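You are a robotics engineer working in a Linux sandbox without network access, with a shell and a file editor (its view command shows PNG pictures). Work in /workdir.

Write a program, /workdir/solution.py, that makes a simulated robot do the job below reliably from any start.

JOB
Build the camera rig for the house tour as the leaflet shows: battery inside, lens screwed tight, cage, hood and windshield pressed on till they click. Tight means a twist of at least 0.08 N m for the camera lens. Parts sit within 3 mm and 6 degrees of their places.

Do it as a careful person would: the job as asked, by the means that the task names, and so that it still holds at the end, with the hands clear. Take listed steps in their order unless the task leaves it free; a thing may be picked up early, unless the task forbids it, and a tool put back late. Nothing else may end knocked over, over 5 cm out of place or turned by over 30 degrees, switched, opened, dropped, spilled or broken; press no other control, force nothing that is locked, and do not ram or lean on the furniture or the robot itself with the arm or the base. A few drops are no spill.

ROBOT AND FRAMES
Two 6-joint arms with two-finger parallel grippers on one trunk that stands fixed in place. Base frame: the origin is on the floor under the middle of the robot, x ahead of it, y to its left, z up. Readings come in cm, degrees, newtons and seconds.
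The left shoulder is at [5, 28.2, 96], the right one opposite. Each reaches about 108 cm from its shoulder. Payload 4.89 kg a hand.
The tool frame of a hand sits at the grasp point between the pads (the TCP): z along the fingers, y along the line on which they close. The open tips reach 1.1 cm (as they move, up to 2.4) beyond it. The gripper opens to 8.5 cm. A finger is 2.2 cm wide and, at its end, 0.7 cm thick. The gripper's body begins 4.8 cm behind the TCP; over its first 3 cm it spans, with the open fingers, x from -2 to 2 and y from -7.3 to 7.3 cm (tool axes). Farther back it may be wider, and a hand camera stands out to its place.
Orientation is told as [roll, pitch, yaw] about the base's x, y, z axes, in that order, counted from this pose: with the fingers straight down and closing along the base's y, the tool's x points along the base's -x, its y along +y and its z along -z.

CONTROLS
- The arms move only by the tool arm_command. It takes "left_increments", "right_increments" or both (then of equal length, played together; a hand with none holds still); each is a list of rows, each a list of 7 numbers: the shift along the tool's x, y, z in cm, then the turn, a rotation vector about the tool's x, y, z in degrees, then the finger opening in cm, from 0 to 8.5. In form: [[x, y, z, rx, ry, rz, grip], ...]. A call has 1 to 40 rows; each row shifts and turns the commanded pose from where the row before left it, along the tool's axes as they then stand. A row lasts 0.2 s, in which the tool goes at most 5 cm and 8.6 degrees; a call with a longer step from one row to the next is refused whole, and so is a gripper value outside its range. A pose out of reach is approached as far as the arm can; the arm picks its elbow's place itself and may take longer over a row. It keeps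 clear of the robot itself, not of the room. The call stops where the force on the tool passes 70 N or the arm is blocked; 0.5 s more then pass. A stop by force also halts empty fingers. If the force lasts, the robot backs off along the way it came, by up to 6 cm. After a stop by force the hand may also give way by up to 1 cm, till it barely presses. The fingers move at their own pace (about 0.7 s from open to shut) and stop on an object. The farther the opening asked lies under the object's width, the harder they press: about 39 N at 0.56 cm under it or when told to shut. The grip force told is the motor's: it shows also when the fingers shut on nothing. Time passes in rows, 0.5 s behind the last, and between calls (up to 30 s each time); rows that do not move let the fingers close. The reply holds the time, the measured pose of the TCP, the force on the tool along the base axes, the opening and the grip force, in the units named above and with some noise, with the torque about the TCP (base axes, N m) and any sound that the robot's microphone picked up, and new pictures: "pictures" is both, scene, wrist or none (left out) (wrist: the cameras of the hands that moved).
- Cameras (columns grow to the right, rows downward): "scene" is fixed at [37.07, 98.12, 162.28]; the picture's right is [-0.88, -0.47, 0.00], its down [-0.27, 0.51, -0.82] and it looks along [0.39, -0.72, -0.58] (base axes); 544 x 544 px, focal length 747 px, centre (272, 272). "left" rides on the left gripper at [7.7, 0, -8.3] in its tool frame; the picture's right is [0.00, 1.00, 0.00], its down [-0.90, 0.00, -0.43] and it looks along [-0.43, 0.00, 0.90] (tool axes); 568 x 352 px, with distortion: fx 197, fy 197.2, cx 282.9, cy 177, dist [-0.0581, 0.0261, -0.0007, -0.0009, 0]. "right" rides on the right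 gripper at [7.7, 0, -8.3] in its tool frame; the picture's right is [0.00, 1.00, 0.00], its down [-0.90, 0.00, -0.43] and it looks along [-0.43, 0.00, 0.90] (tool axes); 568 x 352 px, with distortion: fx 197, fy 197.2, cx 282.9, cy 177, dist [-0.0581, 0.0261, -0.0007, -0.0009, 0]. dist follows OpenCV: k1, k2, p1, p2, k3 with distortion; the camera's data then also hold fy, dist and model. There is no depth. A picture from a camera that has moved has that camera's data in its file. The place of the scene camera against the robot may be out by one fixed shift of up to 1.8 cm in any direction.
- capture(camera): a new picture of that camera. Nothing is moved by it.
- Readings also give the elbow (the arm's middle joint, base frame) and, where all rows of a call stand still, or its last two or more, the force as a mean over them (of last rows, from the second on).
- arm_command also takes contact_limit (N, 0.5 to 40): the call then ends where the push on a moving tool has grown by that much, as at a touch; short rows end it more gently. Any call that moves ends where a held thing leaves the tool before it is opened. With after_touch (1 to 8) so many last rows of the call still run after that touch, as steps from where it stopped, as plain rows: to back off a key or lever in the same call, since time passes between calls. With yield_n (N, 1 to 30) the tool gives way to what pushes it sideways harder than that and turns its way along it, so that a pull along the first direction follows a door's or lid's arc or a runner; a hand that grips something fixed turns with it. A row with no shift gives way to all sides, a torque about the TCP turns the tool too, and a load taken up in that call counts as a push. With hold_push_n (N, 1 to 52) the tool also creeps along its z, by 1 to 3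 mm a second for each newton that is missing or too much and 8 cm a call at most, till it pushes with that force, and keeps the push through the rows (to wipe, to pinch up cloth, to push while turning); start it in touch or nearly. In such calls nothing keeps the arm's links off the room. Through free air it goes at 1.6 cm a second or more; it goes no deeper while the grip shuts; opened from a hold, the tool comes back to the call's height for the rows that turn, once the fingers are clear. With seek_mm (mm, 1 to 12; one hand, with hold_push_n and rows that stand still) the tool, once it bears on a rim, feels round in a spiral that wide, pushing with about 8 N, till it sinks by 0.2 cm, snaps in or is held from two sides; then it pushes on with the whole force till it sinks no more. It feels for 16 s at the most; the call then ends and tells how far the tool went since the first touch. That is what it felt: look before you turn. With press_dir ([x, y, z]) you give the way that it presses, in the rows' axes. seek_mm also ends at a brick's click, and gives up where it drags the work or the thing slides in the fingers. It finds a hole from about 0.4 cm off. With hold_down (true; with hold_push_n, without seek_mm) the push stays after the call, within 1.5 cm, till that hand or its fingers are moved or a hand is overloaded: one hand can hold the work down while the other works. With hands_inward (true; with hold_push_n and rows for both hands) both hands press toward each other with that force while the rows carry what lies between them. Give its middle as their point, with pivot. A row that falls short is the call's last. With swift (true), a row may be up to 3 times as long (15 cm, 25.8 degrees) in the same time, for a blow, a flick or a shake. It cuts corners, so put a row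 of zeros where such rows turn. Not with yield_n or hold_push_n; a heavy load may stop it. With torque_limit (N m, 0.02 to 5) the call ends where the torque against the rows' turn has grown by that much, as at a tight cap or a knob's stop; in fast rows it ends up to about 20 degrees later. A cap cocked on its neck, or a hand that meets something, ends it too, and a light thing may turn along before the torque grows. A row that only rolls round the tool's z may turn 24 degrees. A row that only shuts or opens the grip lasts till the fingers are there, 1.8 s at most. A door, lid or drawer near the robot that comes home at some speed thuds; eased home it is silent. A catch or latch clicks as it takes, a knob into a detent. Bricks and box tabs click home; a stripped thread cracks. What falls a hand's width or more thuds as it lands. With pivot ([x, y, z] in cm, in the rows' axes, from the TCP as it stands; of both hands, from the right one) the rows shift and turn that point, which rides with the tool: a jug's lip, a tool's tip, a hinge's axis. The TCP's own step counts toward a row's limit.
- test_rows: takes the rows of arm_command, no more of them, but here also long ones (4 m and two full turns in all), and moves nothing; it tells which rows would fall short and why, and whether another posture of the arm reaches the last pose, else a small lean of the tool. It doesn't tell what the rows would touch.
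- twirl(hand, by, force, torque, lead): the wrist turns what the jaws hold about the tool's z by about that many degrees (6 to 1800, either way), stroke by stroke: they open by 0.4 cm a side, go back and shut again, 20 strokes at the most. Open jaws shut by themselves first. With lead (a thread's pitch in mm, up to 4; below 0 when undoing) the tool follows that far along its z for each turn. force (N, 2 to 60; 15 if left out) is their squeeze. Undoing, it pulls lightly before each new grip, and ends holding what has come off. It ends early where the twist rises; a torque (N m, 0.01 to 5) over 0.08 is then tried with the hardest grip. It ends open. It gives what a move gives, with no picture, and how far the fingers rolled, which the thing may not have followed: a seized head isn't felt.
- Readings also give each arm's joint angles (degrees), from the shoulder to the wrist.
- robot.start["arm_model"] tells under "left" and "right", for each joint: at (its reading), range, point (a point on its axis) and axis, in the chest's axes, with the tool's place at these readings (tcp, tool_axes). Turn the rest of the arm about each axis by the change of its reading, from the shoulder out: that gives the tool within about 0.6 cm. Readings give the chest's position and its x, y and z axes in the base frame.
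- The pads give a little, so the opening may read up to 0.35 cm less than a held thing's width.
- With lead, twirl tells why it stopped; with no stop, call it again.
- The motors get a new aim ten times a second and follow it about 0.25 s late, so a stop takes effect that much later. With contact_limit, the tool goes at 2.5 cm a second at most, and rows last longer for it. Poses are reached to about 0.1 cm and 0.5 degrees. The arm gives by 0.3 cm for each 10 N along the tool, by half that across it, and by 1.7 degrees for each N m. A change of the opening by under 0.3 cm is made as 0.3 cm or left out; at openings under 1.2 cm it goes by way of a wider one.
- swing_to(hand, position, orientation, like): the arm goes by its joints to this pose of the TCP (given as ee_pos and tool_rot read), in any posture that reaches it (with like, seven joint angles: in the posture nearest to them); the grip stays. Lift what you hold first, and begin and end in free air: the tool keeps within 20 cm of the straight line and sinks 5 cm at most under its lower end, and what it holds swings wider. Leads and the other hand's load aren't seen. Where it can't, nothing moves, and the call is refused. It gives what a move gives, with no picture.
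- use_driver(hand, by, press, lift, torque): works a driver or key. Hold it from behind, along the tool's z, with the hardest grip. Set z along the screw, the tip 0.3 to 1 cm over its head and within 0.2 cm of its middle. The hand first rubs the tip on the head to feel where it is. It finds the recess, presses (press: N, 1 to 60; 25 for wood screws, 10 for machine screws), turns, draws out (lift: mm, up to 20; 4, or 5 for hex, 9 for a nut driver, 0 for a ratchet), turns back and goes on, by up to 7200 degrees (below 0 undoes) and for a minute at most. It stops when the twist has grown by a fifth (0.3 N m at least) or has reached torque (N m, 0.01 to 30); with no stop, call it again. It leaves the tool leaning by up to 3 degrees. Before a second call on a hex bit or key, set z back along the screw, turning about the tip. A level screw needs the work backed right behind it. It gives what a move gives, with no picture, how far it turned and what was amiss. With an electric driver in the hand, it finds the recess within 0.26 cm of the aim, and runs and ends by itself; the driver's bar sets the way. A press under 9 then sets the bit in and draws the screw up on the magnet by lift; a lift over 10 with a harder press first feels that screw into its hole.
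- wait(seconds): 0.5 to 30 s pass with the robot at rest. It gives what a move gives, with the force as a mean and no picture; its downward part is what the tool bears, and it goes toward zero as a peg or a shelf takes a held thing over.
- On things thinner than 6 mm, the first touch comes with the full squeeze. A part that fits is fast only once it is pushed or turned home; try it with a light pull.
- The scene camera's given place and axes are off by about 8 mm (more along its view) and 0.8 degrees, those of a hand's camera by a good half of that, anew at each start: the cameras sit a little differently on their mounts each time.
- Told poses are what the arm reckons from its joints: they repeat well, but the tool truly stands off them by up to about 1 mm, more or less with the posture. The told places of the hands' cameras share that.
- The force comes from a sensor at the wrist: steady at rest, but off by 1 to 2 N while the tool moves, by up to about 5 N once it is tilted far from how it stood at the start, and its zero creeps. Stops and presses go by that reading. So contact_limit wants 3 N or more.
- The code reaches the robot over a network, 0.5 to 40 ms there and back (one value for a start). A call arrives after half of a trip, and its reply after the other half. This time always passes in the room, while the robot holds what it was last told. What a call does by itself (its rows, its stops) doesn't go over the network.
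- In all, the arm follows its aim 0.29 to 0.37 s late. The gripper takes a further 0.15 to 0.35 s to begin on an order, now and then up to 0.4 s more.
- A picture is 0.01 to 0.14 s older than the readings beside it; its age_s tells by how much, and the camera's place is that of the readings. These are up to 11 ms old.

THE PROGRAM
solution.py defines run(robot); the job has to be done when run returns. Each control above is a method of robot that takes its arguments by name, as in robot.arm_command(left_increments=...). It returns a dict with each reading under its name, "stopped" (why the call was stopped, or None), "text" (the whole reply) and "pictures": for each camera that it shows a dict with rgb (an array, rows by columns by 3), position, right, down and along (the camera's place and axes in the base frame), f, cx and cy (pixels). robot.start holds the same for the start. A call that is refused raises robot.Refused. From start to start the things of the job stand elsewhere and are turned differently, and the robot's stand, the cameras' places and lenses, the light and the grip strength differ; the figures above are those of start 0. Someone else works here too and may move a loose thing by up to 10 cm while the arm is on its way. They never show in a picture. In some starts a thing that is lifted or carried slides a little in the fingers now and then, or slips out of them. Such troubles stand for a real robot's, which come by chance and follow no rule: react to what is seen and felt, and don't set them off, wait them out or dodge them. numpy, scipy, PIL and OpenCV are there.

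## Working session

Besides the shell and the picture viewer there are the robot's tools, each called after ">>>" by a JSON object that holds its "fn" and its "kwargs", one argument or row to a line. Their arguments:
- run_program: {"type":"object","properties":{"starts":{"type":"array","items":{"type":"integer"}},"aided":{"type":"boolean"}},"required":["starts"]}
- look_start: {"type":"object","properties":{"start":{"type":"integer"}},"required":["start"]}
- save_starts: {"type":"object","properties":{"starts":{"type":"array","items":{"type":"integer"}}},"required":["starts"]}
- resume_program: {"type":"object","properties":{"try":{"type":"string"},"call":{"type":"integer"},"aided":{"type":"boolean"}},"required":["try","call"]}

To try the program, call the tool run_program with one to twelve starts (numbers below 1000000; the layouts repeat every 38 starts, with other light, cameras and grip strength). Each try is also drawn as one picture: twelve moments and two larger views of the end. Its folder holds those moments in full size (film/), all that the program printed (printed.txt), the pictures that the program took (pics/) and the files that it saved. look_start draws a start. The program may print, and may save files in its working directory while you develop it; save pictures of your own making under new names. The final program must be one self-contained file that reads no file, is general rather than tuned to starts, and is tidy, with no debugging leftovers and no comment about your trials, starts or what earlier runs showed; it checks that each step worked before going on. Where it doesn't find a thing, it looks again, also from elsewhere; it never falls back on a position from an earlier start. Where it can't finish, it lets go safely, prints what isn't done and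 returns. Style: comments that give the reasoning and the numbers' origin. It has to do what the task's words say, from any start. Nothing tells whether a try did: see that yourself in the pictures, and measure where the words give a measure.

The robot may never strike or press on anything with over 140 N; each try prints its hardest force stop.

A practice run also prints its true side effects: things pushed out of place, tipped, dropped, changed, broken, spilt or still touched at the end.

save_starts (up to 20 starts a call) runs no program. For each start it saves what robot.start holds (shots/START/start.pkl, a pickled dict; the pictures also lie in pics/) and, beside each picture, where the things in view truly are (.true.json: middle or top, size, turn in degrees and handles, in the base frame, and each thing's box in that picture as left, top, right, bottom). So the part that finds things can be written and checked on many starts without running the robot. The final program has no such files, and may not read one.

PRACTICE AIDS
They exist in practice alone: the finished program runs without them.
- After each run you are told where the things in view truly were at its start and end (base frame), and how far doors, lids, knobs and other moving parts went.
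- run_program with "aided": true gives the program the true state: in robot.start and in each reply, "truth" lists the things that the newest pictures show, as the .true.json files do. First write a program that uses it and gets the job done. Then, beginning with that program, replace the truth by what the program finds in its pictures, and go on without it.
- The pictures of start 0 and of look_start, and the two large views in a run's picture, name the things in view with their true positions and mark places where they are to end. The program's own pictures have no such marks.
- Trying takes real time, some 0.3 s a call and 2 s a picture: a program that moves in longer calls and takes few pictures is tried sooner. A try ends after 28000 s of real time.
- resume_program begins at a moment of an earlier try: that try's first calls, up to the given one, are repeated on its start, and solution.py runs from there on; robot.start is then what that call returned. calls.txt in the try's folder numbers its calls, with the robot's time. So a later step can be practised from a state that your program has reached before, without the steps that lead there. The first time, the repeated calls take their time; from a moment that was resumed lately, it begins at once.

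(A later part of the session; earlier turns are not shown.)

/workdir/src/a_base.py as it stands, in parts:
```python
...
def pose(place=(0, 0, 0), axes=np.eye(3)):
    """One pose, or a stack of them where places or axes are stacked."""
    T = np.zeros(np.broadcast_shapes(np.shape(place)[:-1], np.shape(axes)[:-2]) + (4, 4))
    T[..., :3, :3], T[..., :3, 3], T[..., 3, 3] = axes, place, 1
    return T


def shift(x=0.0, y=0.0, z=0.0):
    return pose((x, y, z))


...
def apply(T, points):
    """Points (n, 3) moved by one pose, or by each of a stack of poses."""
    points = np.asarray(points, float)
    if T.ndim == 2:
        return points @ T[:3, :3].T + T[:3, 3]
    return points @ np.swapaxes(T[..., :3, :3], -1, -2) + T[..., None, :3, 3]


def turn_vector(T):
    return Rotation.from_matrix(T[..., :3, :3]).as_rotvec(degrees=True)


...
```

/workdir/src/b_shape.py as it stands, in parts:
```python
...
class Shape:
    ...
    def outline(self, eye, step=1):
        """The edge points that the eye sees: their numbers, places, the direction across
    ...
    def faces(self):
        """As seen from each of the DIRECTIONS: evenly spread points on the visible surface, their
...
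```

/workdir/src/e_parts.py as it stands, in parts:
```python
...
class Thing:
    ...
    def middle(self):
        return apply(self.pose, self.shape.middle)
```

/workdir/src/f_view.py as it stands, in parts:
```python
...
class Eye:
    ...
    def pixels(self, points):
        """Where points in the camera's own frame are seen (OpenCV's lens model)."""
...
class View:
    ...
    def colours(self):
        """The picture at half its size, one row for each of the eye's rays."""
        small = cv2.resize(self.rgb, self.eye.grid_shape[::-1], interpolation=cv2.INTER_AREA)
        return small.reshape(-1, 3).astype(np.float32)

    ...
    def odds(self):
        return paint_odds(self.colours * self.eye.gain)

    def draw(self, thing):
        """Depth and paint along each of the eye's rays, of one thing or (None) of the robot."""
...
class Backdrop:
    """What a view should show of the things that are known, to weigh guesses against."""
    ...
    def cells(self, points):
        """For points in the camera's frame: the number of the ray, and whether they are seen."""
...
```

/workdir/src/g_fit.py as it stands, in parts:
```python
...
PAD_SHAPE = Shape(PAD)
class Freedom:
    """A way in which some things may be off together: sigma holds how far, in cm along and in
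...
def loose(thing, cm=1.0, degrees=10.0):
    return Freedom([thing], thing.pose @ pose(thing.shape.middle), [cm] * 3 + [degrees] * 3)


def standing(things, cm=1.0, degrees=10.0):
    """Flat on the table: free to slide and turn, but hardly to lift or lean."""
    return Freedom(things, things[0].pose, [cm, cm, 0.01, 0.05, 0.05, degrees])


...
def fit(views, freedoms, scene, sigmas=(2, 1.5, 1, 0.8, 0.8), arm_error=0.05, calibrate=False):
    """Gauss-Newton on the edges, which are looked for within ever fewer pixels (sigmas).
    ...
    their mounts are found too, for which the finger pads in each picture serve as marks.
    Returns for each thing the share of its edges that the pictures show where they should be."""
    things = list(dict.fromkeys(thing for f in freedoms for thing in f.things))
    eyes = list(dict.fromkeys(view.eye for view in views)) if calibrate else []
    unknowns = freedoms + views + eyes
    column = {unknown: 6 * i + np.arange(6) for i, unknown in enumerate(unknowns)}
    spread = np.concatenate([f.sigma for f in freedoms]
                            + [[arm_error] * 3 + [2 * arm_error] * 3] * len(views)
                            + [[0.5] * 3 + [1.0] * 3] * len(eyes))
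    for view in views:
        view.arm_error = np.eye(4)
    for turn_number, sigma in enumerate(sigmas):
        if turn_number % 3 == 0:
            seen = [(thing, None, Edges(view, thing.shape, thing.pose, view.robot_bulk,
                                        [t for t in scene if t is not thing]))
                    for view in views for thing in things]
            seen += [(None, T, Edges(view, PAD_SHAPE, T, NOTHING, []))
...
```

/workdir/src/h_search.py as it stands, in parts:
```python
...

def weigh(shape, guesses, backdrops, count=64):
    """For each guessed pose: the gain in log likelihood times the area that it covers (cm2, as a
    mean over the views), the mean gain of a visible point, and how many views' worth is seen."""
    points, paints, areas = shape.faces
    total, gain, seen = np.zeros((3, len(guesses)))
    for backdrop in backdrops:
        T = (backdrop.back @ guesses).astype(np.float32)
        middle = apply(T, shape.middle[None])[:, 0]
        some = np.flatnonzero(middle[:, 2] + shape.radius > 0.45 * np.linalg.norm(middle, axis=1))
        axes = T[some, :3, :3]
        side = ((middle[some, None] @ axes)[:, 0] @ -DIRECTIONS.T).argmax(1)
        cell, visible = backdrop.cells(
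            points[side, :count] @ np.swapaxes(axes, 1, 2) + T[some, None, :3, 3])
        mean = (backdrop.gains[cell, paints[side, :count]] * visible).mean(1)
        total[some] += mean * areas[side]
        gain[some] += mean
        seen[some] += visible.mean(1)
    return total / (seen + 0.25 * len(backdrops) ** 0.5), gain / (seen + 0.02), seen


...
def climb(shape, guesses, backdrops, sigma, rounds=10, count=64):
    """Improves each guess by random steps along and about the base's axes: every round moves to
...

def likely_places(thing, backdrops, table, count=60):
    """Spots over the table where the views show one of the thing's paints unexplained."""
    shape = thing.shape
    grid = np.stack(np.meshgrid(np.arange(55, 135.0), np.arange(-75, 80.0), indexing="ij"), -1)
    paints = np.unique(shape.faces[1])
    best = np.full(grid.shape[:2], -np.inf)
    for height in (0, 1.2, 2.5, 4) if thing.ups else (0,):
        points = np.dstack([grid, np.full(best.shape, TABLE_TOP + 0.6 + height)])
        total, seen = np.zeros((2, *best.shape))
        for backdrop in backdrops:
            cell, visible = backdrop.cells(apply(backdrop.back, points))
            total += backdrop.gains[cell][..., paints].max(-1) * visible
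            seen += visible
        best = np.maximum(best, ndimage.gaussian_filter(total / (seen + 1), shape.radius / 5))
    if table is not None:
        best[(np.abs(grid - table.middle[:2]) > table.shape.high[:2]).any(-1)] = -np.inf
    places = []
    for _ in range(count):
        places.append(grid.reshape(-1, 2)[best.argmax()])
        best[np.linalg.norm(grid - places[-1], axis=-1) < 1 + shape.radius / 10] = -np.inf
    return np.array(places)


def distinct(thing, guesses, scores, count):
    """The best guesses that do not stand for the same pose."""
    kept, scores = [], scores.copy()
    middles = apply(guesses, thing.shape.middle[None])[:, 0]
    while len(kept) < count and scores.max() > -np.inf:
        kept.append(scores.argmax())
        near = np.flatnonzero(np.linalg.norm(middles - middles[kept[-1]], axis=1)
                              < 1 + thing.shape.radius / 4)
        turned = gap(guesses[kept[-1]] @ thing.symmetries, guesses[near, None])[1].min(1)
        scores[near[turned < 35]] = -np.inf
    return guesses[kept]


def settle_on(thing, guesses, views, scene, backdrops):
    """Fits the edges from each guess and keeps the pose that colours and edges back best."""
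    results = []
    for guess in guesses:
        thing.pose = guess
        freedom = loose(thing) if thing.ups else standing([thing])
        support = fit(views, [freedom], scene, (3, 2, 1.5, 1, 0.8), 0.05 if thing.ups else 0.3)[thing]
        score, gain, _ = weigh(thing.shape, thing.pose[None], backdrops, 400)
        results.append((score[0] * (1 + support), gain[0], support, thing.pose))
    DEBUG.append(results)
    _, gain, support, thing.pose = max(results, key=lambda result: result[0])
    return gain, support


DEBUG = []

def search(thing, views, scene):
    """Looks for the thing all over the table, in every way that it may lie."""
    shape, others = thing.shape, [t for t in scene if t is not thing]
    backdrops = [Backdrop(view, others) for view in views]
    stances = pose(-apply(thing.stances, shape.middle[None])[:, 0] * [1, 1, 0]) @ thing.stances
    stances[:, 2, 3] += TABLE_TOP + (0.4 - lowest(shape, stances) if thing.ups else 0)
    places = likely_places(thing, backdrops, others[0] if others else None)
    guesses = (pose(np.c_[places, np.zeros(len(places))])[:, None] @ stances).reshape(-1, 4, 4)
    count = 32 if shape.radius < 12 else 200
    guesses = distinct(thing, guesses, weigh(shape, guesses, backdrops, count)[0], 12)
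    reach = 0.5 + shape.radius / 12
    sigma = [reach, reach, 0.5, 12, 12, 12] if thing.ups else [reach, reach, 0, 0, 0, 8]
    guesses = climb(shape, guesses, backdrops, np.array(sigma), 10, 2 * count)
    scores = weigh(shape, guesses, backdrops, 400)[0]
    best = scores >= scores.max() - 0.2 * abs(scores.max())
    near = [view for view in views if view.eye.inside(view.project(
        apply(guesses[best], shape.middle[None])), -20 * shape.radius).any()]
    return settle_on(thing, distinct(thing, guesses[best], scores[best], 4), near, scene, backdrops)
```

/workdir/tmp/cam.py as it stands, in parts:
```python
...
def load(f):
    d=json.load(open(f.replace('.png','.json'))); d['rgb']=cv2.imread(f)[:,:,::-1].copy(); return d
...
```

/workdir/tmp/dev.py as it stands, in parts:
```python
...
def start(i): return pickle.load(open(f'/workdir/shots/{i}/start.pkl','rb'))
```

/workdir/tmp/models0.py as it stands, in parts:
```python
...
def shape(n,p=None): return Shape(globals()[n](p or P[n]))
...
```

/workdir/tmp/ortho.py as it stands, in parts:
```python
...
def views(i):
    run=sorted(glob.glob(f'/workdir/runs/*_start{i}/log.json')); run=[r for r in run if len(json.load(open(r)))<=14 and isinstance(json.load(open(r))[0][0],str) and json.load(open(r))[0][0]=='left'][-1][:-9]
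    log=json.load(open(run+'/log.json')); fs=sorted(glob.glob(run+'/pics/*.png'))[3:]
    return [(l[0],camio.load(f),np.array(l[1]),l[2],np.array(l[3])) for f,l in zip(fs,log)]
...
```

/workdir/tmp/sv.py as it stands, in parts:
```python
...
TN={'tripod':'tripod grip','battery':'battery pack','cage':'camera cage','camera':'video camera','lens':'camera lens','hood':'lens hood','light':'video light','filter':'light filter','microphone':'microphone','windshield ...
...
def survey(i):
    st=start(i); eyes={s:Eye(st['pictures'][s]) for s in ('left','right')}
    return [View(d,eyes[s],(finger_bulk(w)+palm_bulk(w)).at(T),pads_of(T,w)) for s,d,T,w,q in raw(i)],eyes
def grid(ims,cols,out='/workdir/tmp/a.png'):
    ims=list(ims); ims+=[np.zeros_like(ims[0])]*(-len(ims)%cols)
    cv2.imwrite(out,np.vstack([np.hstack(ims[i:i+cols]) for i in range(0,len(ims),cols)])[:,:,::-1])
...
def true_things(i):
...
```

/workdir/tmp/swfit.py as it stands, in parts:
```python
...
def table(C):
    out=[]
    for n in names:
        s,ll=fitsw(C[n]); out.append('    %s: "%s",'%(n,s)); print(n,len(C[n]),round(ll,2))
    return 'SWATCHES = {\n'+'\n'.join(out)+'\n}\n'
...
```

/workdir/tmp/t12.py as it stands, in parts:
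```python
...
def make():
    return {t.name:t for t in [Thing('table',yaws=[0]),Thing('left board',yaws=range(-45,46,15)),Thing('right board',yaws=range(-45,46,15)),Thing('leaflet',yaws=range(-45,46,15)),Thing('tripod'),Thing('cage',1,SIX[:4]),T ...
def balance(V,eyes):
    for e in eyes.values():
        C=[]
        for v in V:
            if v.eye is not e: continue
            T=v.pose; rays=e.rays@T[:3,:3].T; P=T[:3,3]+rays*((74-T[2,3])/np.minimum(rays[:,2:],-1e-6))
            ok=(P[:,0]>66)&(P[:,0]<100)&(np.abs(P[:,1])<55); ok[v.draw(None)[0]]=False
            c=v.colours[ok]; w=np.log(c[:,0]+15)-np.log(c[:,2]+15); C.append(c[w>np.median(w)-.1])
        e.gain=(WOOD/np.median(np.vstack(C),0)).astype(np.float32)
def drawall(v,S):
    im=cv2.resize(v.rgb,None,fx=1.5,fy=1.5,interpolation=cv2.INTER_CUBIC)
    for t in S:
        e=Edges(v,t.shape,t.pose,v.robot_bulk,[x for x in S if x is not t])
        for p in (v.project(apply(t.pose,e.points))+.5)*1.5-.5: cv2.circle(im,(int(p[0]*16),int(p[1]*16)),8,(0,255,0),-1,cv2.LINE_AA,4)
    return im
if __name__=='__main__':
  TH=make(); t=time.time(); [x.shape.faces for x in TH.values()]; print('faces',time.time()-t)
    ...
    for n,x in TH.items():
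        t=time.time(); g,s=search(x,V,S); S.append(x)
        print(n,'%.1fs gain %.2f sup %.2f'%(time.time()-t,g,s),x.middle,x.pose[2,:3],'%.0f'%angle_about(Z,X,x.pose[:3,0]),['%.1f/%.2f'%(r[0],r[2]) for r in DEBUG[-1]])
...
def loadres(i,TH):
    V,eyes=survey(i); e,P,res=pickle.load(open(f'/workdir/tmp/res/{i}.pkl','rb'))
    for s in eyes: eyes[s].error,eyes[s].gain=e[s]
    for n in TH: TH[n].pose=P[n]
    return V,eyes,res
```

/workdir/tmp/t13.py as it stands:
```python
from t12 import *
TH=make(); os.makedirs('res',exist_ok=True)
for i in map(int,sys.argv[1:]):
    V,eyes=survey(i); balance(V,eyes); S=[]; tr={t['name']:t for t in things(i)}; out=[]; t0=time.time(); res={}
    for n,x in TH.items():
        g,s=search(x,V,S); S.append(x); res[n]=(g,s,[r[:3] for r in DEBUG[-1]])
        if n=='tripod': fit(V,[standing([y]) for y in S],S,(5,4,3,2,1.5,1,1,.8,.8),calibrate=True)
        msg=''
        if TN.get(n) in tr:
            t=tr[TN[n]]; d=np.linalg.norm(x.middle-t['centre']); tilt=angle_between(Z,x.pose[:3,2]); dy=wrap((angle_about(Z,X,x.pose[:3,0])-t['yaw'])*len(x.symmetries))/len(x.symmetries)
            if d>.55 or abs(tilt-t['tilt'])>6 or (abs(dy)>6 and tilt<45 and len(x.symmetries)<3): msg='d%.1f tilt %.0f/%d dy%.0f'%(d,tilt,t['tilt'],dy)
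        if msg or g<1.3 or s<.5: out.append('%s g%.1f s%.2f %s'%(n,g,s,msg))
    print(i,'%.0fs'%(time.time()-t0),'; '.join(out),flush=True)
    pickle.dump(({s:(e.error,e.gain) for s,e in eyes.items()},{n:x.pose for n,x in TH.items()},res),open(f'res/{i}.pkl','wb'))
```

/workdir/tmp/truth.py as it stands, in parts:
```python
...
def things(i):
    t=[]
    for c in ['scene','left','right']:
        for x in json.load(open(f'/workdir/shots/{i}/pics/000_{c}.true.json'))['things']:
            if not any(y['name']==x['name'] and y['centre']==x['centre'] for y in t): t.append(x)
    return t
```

View /workdir/tmp/a.png

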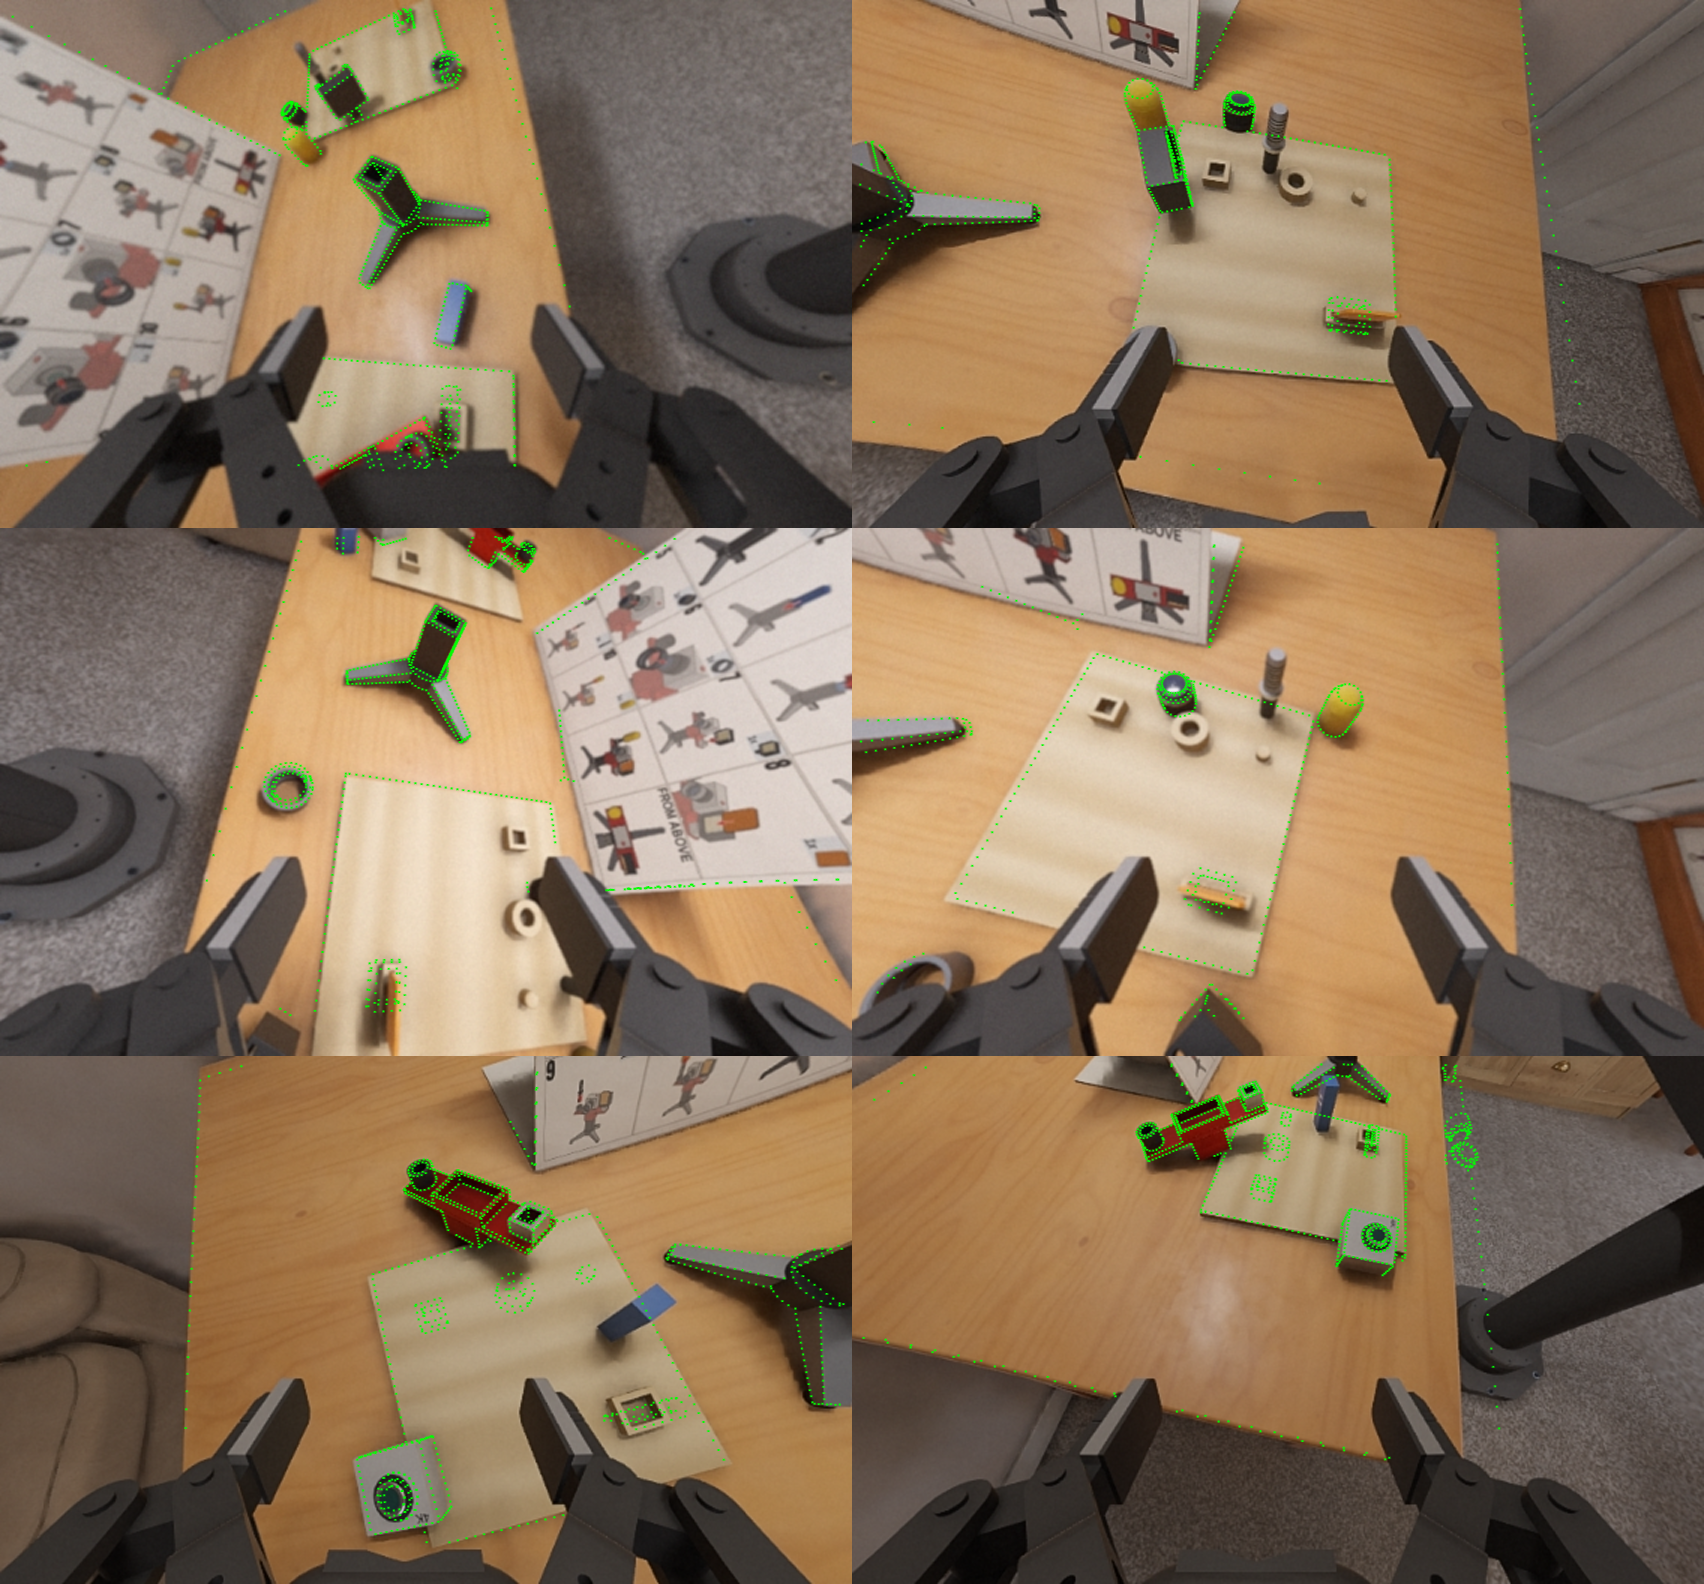

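```bash
cd /workdir && python - <<'E'
s=open('src/h_search.py').read()
a=s.index('def likely_places'); b=s.index('def distinct')
s=s[:a]+'''def gain_map(backdrops, paints, height):
    """For each cell of the FIELD, this high over the table: how much one of the paints gains."""
    points = np.dstack([FIELD, np.full(FIELD.shape[:2], TABLE_TOP + height)])
    total, seen = np.zeros((2, *FIELD.shape[:2]))
    for backdrop in backdrops:
        cell, visible = backdrop.cells(apply(backdrop.back, points))
        total[visible] += backdrop.gains[cell[visible]][:, paints].max(-1)
        seen += visible
    return total / (seen + 1)


def find_table(table, views):
    """The table stands square to the robot; it is where a rectangle of its size holds most wood."""
    wood = gain_map([Backdrop(view, []) for view in views], [TABLE, BOARD], 0)
    size = (table.shape.high - table.shape.low)[:2].round().astype(int)
    best = ndimage.uniform_filter(wood, size, mode="constant").argmax()
    table.pose = shift(*FIELD.reshape(-1, 2)[best], TABLE_TOP)
    return fit(views, [standing([table])], [table], (5, 4, 3, 2, 1.5), 0.3)[table]


def likely_places(thing, backdrops, where, count=60):
    """Spots where the views show one of the thing's paints unexplained."""
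    radius, paints = thing.shape.radius, np.unique(thing.shape.faces[1])
    best = np.max([ndimage.gaussian_filter(gain_map(backdrops, paints, height), radius / 6)
                   for height in ((0.6, 1.8, 3.1, 4.6) if thing.ups else (0.6,))], 0)
    best[~where] = -np.inf
    places = []
    while len(places) < count and best.max() > -np.inf:
        places.append(FIELD.reshape(-1, 2)[best.argmax()])
        best[np.linalg.norm(FIELD - places[-1], axis=-1) < 1 + radius / 10] = -np.inf
    return np.array(places)


'''+s[b:]
s=s.replace('''def weigh(''','''# All that the hands' cameras can survey, in cells of 1 cm: their x and y.
FIELD = np.stack(np.meshgrid(np.arange(45, 150.0), np.arange(-85, 86.0), indexing="ij"), -1)


def weigh(''',1)
s=s.replace("def search(thing, views, scene):","def search(thing, views, scene, where):").replace("likely_places(thing, backdrops, others[0] if others else None)","likely_places(thing, backdrops, where)")
s=s.replace("score[0] * (1 + support)","score[0] * support")
open('src/h_search.py','w').write(s)
s=open('tmp/t12.py').read()
s=s.replace("if __name__","""def dosearch(x,V,S):
    if x.name=='table': DEBUG.append([]); return 2,find_table(x,V)
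    tb=S[0]; on=(np.abs(FIELD-tb.middle[:2])<tb.shape.high[:2]-1).all(-1)
    if 'board' in x.name: on&=(FIELD[...,1]>tb.middle[1])==('left' in x.name)
    return search(x,V,S,on)
if __name__""").replace("g,s=search(x,V,S)","g,s=dosearch(x,V,S)")
open('tmp/t12.py','w').write(s)
s=open('tmp/t13.py').read().replace("g,s=search(x,V,S)","g,s=dosearch(x,V,S)"); open('tmp/t13.py','w').write(s)
E
cd tmp; cat > all13.sh <<'E'
export OMP_NUM_THREADS=1 OPENBLAS_NUM_THREADS=1; (python t13.py $(seq 0 11) > o1.txt 2>&1 & python t13.py $(seq 12 23) > o2.txt 2>&1; wait); cat o1.txt o2.txt
E
bash all13.sh
```

```text
0 31s windshield g2.2 s0.70 d0.7 tilt 0/0 dy0; microphone g1.5 s0.81 d0.6 tilt 0/0 dy3
1 30s right board g1.7 s0.48 ; hood g2.3 s0.78 d0.2 tilt 11/0 dy3
2 30s microphone g1.6 s0.39 d55.3 tilt 152/90 dy-5; hood g2.3 s0.74 d0.2 tilt 8/0 dy7
3 30s leaflet g2.6 s0.48 ; hood g2.2 s0.60 d0.2 tilt 10/0 dy-3
4 30s left board g1.7 s0.47 ; camera g2.5 s0.82 d0.8 tilt 8/9 dy-10; hood g2.4 s0.77 d0.1 tilt 12/0 dy3
5 31s left board g2.0 s0.49 ; right board g1.9 s0.42 ; cage g2.1 s0.82 d0.6 tilt 1/0 dy-0; battery g2.1 s0.76 d0.6 tilt 1/0 dy0; microphone g1.5 s0.50 d56.8 tilt 97/0 dy5
6 29s microphone g2.5 s0.54 d27.0 tilt 79/0 dy7
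7 29s right board g1.7 s0.45 ; microphone g1.5 s0.40 d60.3 tilt 101/0 dy4; hood g2.3 s0.54 d0.4 tilt 17/26 dy2
8 29s microphone g2.2 s0.49 d61.5 tilt 78/0 dy-7; hood g2.2 s0.72 d0.5 tilt 172/0 dy0
9 30s lens g2.1 s0.73 d0.7 tilt 172/21 dy-4; hood g2.3 s0.67 d0.4 tilt 8/0 dy-6
10 30s 
11 29s tripod g1.7 s0.61 d0.6 tilt 0/0 dy1; windshield g2.0 s0.62 d1.5 tilt 93/90 dy-1; light g1.6 s0.62 d0.9 tilt 1/0 dy-0; filter g1.5 s0.57 d0.5 tilt 9/3 dy3; microphone g1.4 s0.54 d54.7 tilt 80/0 dy2; lens g1.8 s0.64 d0.6 tilt 3/0 dy2; hood g2.1 s0.61 d0.8 tilt 171/0 dy-2
12 31s hood g2.4 s0.75 d0.2 tilt 7/0 dy-7
13 30s left board g1.2 s0.67 ; right board g1.1 s0.45 ; light g2.1 s0.42 d36.3 tilt 83/0 dy84; filter g1.6 s0.31 d97.2 tilt 92/3 dy-0; microphone g1.2 s0.45 d9.6 tilt 81/0 dy-3; hood g1.6 s0.60 d57.6 tilt 100/0 dy1
14 29s microphone g2.2 s0.40 d23.6 tilt 76/0 dy1; hood g2.4 s0.68 d0.2 tilt 11/0 dy2
15 29s right board g1.5 s0.48 ; tripod g1.8 s0.56 d0.6 tilt 0/0 dy-0; windshield g2.1 s0.68 d0.8 tilt 1/0 dy1; light g1.7 s0.63 d0.8 tilt 4/0 dy0; filter g1.3 s0.38 d97.0 tilt 87/3 dy-3; microphone g2.0 s0.37 d45.5 tilt 98/0 dy-0; lens g1.7 s0.63 d0.7 tilt 4/0 dy-1; hood g1.8 s0.60 d0.7 tilt 10/0 dy4
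16 28s right board g1.9 s0.47 
17 30s 
18 31s hood g2.4 s0.78 d0.3 tilt 10/0 dy-1
19 30s right board g1.9 s0.44 
20 30s 
21 29s left board g1.2 s0.59 ; camera g1.0 s0.90 ; light g2.3 s0.84 d0.6 tilt 0/0 dy-1; filter g1.9 s0.36 d94.7 tilt 88/3 dy-81; microphone g2.6 s0.37 d47.5 tilt 31/0 dy3
22 29s lens g2.5 s0.70 d0.1 tilt 14/22 dy-3; hood g2.4 s0.73 d0.2 tilt 6/0 dy-1
23 30s cage g2.2 s0.69 d0.2 tilt 9/19 dy-0; hood g2.2 s0.68 d0.2 tilt 163/18 dy-3
```

```bash
cd /workdir/tmp && cat > t15.py <<'E'
from t12 import *
TH=make()
for i in (0,5,11,15,21,10):
    V,eyes,res=loadres(i,TH); tr={t['name']:t for t in things(i)}
    print(i,start(i)['chest position'],start(i)['chest axes'],*[(n[:3],(x.middle-tr[TN[n]]['centre']).round(1).tolist()) for n,x in TH.items() if n in ('tripod','cage','battery','light','lens','windshield')])
for i in (2,5,6,7,8,14,21):
    V,eyes,res=loadres(i,TH); tr={t['name']:t for t in things(i)}; x=TH['microphone']; S=[y for n,y in TH.items() if n not in ('microphone','lens','hood')]
    B=[Backdrop(v,S) for v in V]; t=tr['microphone']; false=x.pose.copy()
    G=pose(t['centre'])@x.stances@pose(-x.shape.middle); G=distinct(x,G,weigh(x.shape,G,B)[0],2); G=climb(x.shape,G,B,np.array([.4]*3+[8]*3))
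    on=(np.abs(FIELD-S[0].middle[:2])<S[0].shape.high[:2]-1).all(-1); pl=likely_places(x,B,on); d=np.linalg.norm(pl-t['centre'][:2],axis=1)
    print(i,'true',np.array(weigh(x.shape,G[:1],B,400)).ravel(),'false',np.array(weigh(x.shape,false[None],B,400)).ravel(),x.middle,'seed',d.argmin(),d.min().round(1))
E
python t15.py
```

```text
0 [0.01, -0.02, 96.0] [[1.0, 0.0, 0.0], [0.0, 1.0, 0.0], [0.0, 0.0, 1.0]] ('tri', [0.3, 0.0, 0.2]) ('cag', [0.1, -0.1, -0.1]) ('bat', [0.1, -0.1, -0.1]) ('win', [0.1, 0.0, -0.7]) ('lig', [0.2, 0.1, -0.3]) ('len', [0.3, 0.3, -0.4])
5 [-0.01, -0.01, 96.02] [[1.0, 0.0, 0.0], [0.0, 1.0, 0.0], [0.0, 0.0, 1.0]] ('tri', [0.2, 0.2, 0.2]) ('cag', [0.5, 0.1, -0.2]) ('bat', [0.3, -0.3, -0.5]) ('win', [-0.0, -0.0, -0.2]) ('lig', [0.0, 0.1, -0.2]) ('len', [0.1, 0.1, -0.1])
11 [0.0, -0.01, 96.0] [[1.0, 0.0, 0.0], [0.0, 1.0, 0.0], [0.0, 0.0, 1.0]] ('tri', [0.5, -0.3, 0.2]) ('cag', [0.4, -0.0, -0.2]) ('bat', [0.2, -0.1, -0.0]) ('win', [-0.7, 1.2, -0.5]) ('lig', [-0.3, 0.2, -0.8]) ('len', [0.2, -0.3, -0.5])
15 [0.02, -0.02, 95.99] [[1.0, 0.0, 0.0], [0.0, 1.0, 0.0], [0.0, 0.0, 1.0]] ('tri', [-0.3, -0.5, 0.2]) ('cag', [-0.1, -0.1, 0.1]) ('bat', [0.1, 0.1, 0.1]) ('win', [-0.7, -0.3, -0.2]) ('lig', [-0.7, -0.2, 0.3]) ('len', [-0.6, -0.2, 0.2])
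21 [-0.01, -0.0, 95.98] [[1.0, 0.0, 0.0], [0.0, 1.0, 0.0], [0.0, 0.0, 1.0]] ('tri', [-0.1, -0.2, 0.2]) ('cag', [-0.1, -0.1, -0.1]) ('bat', [-0.0, -0.0, -0.1]) ('win', [0.1, -0.2, -0.2]) ('lig', [-0.5, 0.0, 0.3]) ('len', [0.1, 0.1, 0.2])
10 [-0.0, -0.01, 95.99] [[1.0, 0.0, 0.0], [0.0, 1.0, 0.0], [0.0, 0.0, 1.0]] ('tri', [-0.0, -0.0, 0.2]) ('cag', [-0.0, 0.0, 0.3]) ('bat', [0.2, -0.2, 0.3]) ('win', [-0.0, -0.2, -0.2]) ('lig', [0.0, -0.2, 0.1]) ('len', [-0.1, -0.1, 0.1])
2 true [21.28  1.96  7.2 ] false [13.05  1.56  1.6 ] [106.47  10.88  77.76] seed 3 0.5
5 true [14.68  1.71  6.35] false [14.25  1.57  2.12] [108.46  11.25  75.37] seed 16 0.5
6 true [13.51  1.44  8.23] false [12.    2.48  0.54] [107.68  -4.47  75.32] seed 43 9.8
7 true [18.27  1.86  5.8 ] false [10.61  1.51  1.1 ] [104.84  25.76  75.81] seed 4 0.4
8 true [17.69  1.87  6.38] false [13.52  2.17  1.  ] [112.57  13.99  75.59] seed 58 0.7
14 true [19.04  1.9   8.64] false [11.62  2.14  0.66] [110.22 -12.26  75.87] seed 3 1.1
21 true [14.75  1.43  8.55] false [17.67  2.61  0.95] [106.8   19.    77.98] seed 0 8.7
```

```bash
cd /workdir/tmp && cat > t16.py <<'E'
from t12 import *
def ev(e): return np.r_[e.error[:3,3],turn_vector(e.error)]
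for i in (11,15,0,5):
    V,eyes=survey(i); T=true_things(i); S=list(T.values())
    fr=[Freedom([x],x.pose,[1e-3]*6) for x in S]
    for rep in range(2):
        r=fit(V,fr,S,(8,7,6,5,4,3,2,1.5,1,1,.8,.8),calibrate=True,arm_error=.02)
        print(i,*[ev(e) for e in eyes.values()],' '.join('%s %.2f'%(k.name[:4],v) for k,v in r.items()))
    e=pickle.load(open(f'res/{i}.pkl','rb'))[0]; print('   res',*[np.r_[x[0][:3,3],turn_vector(x[0])] for x in e.values()])
    if i==11: grid([drawall(V[k],S+[type('P',(),dict(shape=PAD_SHAPE,pose=p)) for p in V[k].pads]) for k in (9,10,11,12)],2)
E
sed -i 's/e=Edges(v,t.shape,t.pose,v.robot_bulk,\[x for x in S if x is not t\])/e=Edges(v,t.shape,t.pose,NOTHING if t.shape is PAD_SHAPE else v.robot_bulk,[x for x in S if x is not t])/' t12.py; python t16.py
```

```text
11 [ 0.37 -0.16 -0.01 -0.2   0.1   0.3 ] [-0.06  0.07 -0.66  0.04  0.53  0.29] trip 0.57 ligh 0.49 filt 0.45 micr 0.58 cage 0.76 lens 0.63 hood 0.50 righ 0.49
11 [ 0.45 -0.21 -0.04 -0.27  0.03  0.26] [-0.21 -0.03 -1.54 -0.16  1.12  0.16] trip 0.65 ligh 0.71 filt 0.57 micr 0.83 cage 0.82 lens 0.74 hood 0.52 righ 0.68
   res [ 0.02 -0.07  0.01 -0.12  0.3  -0.04] [-0.09  0.06 -0.2   0.1   0.68  0.04]
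15 [ 0.04 -0.42  0.53 -0.11  0.2  -0.13] [ 0.33  0.09 -0.05  0.46  0.91  0.34] trip 0.70 batt 0.93 came 0.95 ligh 0.60 filt 0.35 micr 0.70 cage 0.88 lens 0.61 hood 0.63 wind 0.53 left 0.86
15 [ 0.04 -0.47  0.57 -0.18  0.17 -0.14] [ 0.94 -0.07  0.12  0.35  0.46  0.05] trip 0.90 batt 0.93 came 0.96 ligh 0.85 filt 0.60 micr 0.87 cage 0.90 lens 0.77 hood 0.73 wind 0.75 left 0.87
   res [-0.03 -0.19  0.13  0.02  0.34  0.1 ] [0.04 0.07 0.07 0.38 0.7  0.23]
0 [ 0.21  0.1  -0.19 -0.09  0.05  0.07] [ 0.12  0.43 -0.72  0.06  0.13 -0.12] trip 0.87 batt 0.92 came 0.91 ligh 0.79 filt 0.65 micr 0.87 cage 0.86 wind 0.69 righ 0.84
0 [ 0.21  0.11 -0.2  -0.08  0.05  0.07] [ 0.1   0.53 -0.87  0.12  0.13 -0.15] trip 0.87 batt 0.92 came 0.91 ligh 0.78 filt 0.67 micr 0.90 cage 0.86 wind 0.71 righ 0.85
   res [ 0.13 -0.01 -0.03 -0.18 -0.01  0.02] [ 0.03  0.15 -0.26  0.04  0.28  0.04]
5 [ 0.22  0.02 -0.18  0.11  0.85  0.64] [ 0.12  0.49  0.08 -0.4  -0.36  0.11] trip 0.84 batt 0.80 ligh 0.86 filt 0.62 micr 0.91 cage 0.82 hood 0.83 righ 0.89 left 0.84
5 [ 0.66 -0.02 -0.17  0.07  0.34  0.4 ] [ 0.11  0.52  0.07 -0.36 -0.35  0.11] trip 0.92 batt 0.93 ligh 0.89 filt 0.64 micr 0.91 cage 0.88 hood 0.84 righ 0.89 left 0.87
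   res [ 0.03  0.04 -0.05  0.13  0.42  0.49] [ 0.18  0.16  0.13 -0.49 -0.52  0.39]
```

View /workdir/tmp/a.png

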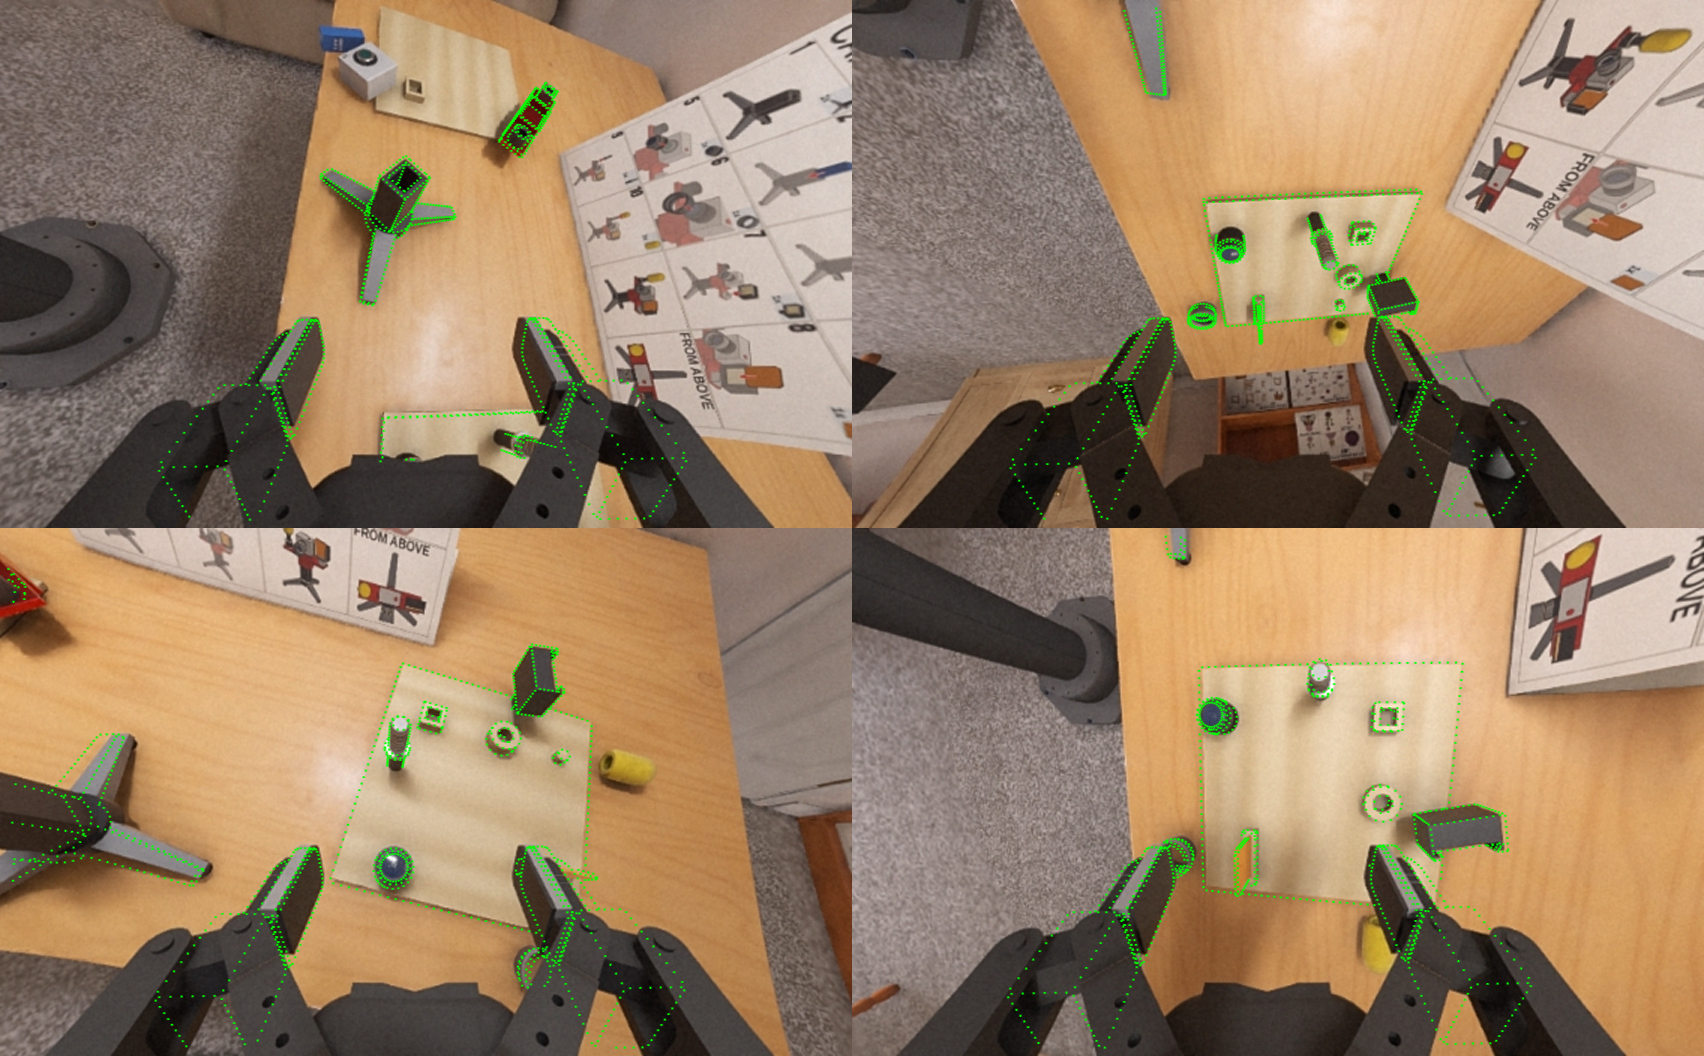

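```bash
cd /workdir && python - <<'E'
s=open('src/h_search.py').read()
s=s.replace('''def gain_map(''','''def get_used_to(eye, views):
    """First estimates of a camera's colour cast and of its shift on the mount, from pictures
    of the table that were all taken with the jaws equally open."""
    wood = []
    for view in views:
        T = view.pose
        rays = eye.rays @ T[:3, :3].T
        x, y, _ = (T[:3, 3] + rays * (TABLE_TOP - T[2, 3]) / np.minimum(rays[:, 2:], -1e-6)).T
        ahead = (x > 66) & (x < 100) & (np.abs(y) < 55)     # mostly table, wherever it stands
        ahead[view.draw(None)[0]] = False
        wood.append(view.colours[ahead])
    wood = np.vstack(wood)
    warmth = np.log(wood + 15) @ TONES[:, 1]
    eye.gain = (WOOD / np.median(wood[warmth > np.median(warmth) - 1], 0)).astype(np.float32)
    # The fingers are where no picture shows wood. Their outline must have wood on its outside only.
    free = np.any([view.odds[:, [TABLE, BOARD]].max(1) > view.odds[:, [BLACK, GREY]].max(1) + 1
                   for view in views], 0).reshape(eye.grid_shape)
    points, outward = [], []
    for T in inv(views[0].told) @ views[0].pads:
        _, on_pad, across, paints = PAD_SHAPE.outline(inv(T)[:3, 3])
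        side = (paints[:, 1] < 0) * 1.0 - (paints[:, 0] < 0)
        points.append(apply(T, on_pad[side != 0]))
        outward.append((across * side[:, None])[side != 0] @ T[:3, :3].T)
    points, outward, best = np.vstack(points), np.vstack(outward), np.zeros(3)
    for step in (0.25, 0.1, 0.04):
        shifts = best + step * np.array(list(itertools.product(*np.mgrid[-7:8], repeat=3))) * [1, 1, 1.7]
        outside, inside = (ndimage.map_coordinates(1.0 * free, np.moveaxis(eye.pixels(
            points + sign * (step + 0.05) * outward - shifts[:, None])[..., ::-1] - 0.5, -1, 0) / 2,
            order=1) for sign in (1, -1))
        best = shifts[(outside - inside).sum(1).argmax()]
    eye.error = pose(best)


def gain_map(''',1)
s=s.replace("itertools.product(*np.mgrid[-7:8], repeat=3)","itertools.product(range(-7, 8), repeat=3)")
open('src/h_search.py','w').write(s)
s=open('src/g_fit.py').read()
s=s.replace("[[0.5] * 3 + [1.0] * 3] * len(eyes)","[[1.0] * 6] * len(eyes)")
open('src/g_fit.py','w').write(s)
s=open('tmp/t12.py').read()
a=s.index('def balance'); b=s.index('def drawall')
s=s[:a]+'''def balance(V,eyes):
    for e in eyes.values(): get_used_to(e,[v for v in V if v.eye is e])
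def ev(e): return np.r_[e.error[:3,3],turn_vector(e.error)]
'''+s[b:]
s=s.replace("    return search(x,V,S,on)","""    if len(S)>3: on&=~(np.abs(apply(inv(S[3].pose),np.dstack([FIELD,FIELD[...,0]*0+74]))[...,:2]-[20,0])<[20.5,22]).all(-1)
    return search(x,V,S,on)""")
open('tmp/t12.py','w').write(s)
E
cd tmp; cat > t16.py <<'E'
from t12 import *
cal={}
for i in range(24):
    V,eyes=survey(i); T=true_things(i); S=list(T.values()); t=time.time(); balance(V,eyes); t=time.time()-t; e0=[ev(e)[:3] for e in eyes.values()]
    fr=[standing([x],.05,.5) if x.name!='filter' else loose(x,.1,3) for x in S]
    r=fit(V,fr,S,(4,3,3,2,2,1.5,1,1,.8,.8),calibrate=True)
    print(i,*[(a.tolist(),ev(e).round(2).tolist()) for a,e in zip(np.round(e0,1),eyes.values())],'%.2f %.2f'%(np.mean(list(r.values())),min(r.values())))
    cal[i]=({s:e.error for s,e in eyes.items()},{n:x.pose for n,x in T.items()},[v.arm_error for v in V])
    if i==11: grid([drawall(V[k],S+[type('P',(),dict(shape=PAD_SHAPE,pose=p)) for p in V[k].pads]) for k in (2,4,11,12)],2)
pickle.dump(cal,open('cal.pkl','wb')); print(t)
E
python t16.py
```

```text
0 ([0.2, 0.0, -0.1], [0.22, 0.1, -0.18, -0.12, -0.01, 0.06]) ([0.2, 0.5, -0.8], [0.1, 0.5, -0.89, 0.1, 0.07, -0.08]) 0.85 0.74
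1 ([0.5, -0.4, 0.3], [0.5, -0.24, 0.26, 0.36, -0.09, 0.23]) ([0.0, 0.4, 0.4], [-0.17, 0.43, 0.36, -0.0, 0.35, -0.04]) 0.87 0.78
2 ([0.4, -0.0, 0.2], [0.51, -0.06, 0.2, -0.28, -0.04, 0.09]) ([0.2, -0.3, -0.4], [0.19, -0.27, -0.49, -0.21, -0.03, 0.26]) 0.86 0.79
3 ([0.1, 0.0, 1.1], [0.12, -0.07, 1.14, -0.55, 0.29, -0.37]) ([-0.1, -0.1, -0.7], [-0.08, -0.15, -0.74, -0.5, 0.01, -0.08]) 0.81 0.69
4 ([-0.2, 0.5, -0.3], [-0.15, 0.6, -0.32, 0.07, 0.2, 0.52]) ([-0.2, -0.2, 0.5], [-0.22, -0.09, 0.51, -0.01, 0.15, 0.22]) 0.84 0.71
5 ([0.7, 0.0, 0.1], [0.76, 0.02, -0.04, 0.17, 0.13, 0.38]) ([-0.1, 0.5, 0.4], [0.06, 0.49, 0.16, -0.36, -0.35, 0.17]) 0.88 0.73
6 ([0.1, 0.4, 0.8], [-0.07, 0.39, 0.74, 0.33, 0.22, 0.02]) ([0.2, 0.1, -0.5], [0.13, -0.01, -0.53, -0.32, 0.17, 0.09]) 0.81 0.59
7 ([0.2, 0.1, 0.2], [0.14, 0.01, 0.07, -0.36, -0.04, -0.55]) ([0.4, 0.3, 0.1], [0.42, 0.26, -0.0, -0.36, 0.02, 0.36]) 0.85 0.67
8 ([0.0, 0.2, 0.0], [0.01, 0.12, -0.2, -0.28, -0.17, 0.07]) ([0.5, 0.1, 0.8], [0.32, 0.08, 0.69, -0.11, 0.22, -0.66]) 0.86 0.76
9 ([0.2, -0.1, -0.1], [-0.11, -0.16, -0.19, -0.49, 0.45, -0.11]) ([0.2, 0.2, -0.3], [0.13, 0.16, -0.42, -0.19, -0.24, -0.36]) 0.82 0.66
10 ([0.2, -0.2, 1.2], [0.14, -0.14, 1.24, 0.07, -0.02, -0.11]) ([0.2, -0.4, 0.2], [0.05, -0.42, 0.16, -0.11, -0.01, -0.47]) 0.89 0.78
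11 ([0.5, -0.3, 0.1], [0.43, -0.23, 0.01, -0.23, 0.06, 0.15]) ([0.4, -0.1, -2.2], [0.13, -0.21, -2.2, -0.59, 0.5, 0.01]) 0.86 0.79
12 ([-0.5, 0.1, -0.5], [-0.55, 0.1, -0.51, -0.16, -0.22, 0.25]) ([0.4, -0.0, 0.1], [0.25, -0.17, -0.03, -0.33, 0.14, 0.14]) 0.87 0.78
13 ([0.5, -0.0, -0.7], [0.44, -0.05, -0.77, 0.08, 0.03, 0.08]) ([0.1, 0.3, 0.8], [-0.0, 0.31, 0.59, -0.09, 0.64, 0.16]) 0.80 0.70
14 ([-0.1, 0.1, 0.2], [0.05, 0.23, 0.12, 0.33, -0.13, 0.08]) ([0.1, 0.1, 0.5], [0.03, 0.13, 0.49, -0.37, 0.01, 0.16]) 0.84 0.71
15 ([0.2, -0.4, 0.7], [0.03, -0.47, 0.53, -0.1, 0.13, -0.16]) ([1.1, -0.0, 0.3], [1.02, -0.06, 0.16, 0.33, 0.35, 0.0]) 0.86 0.74
16 ([0.2, 0.2, 0.3], [0.13, 0.25, 0.29, -0.07, 0.22, 0.11]) ([-0.2, 0.1, 0.3], [-0.12, 0.19, 0.23, 0.21, -0.35, 0.39]) 0.88 0.78
17 ([0.5, 0.5, 0.3], [0.37, 0.47, 0.08, 0.31, 0.1, 0.1]) ([0.0, -0.4, 0.7], [0.09, -0.45, 0.61, 0.14, -0.05, 0.53]) 0.85 0.77
18 ([0.4, -0.3, 0.1], [0.34, -0.3, -0.09, 0.12, 0.0, 0.2]) ([0.1, -0.2, 0.0], [0.03, -0.26, -0.17, 0.27, 0.02, 0.13]) 0.84 0.76
19 ([0.2, 0.4, 0.3], [0.13, 0.28, 0.15, -0.15, 0.0, 0.07]) ([-0.2, -0.6, 0.6], [-0.23, -0.67, 0.46, -0.18, 0.09, -0.06]) 0.85 0.72
20 ([-0.1, -0.3, 0.0], [-0.12, -0.24, 0.01, -0.35, -0.1, -0.08]) ([0.1, 0.1, 0.6], [-0.01, 0.23, 0.45, 0.85, 0.31, 0.23]) 0.87 0.74
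21 ([0.2, 0.2, 0.1], [0.13, 0.25, -0.09, 0.05, -0.13, -0.42]) ([0.1, -0.0, 1.5], [0.06, 0.0, 1.38, 0.2, -0.18, 0.18]) 0.83 0.69
22 ([0.2, -0.1, -0.2], [0.15, 0.08, -0.38, 0.3, 0.18, 0.19]) ([0.1, -0.5, -0.1], [0.0, -0.51, -0.11, -0.32, 0.18, 0.27]) 0.86 0.74
23 ([-0.1, 0.1, 0.0], [-0.25, 0.17, -0.09, 0.44, 0.23, -0.28]) ([0.1, 0.4, -0.3], [0.06, 0.26, -0.39, -0.19, 0.04, -0.01]) 0.87 0.67
1.4533202648162842
```

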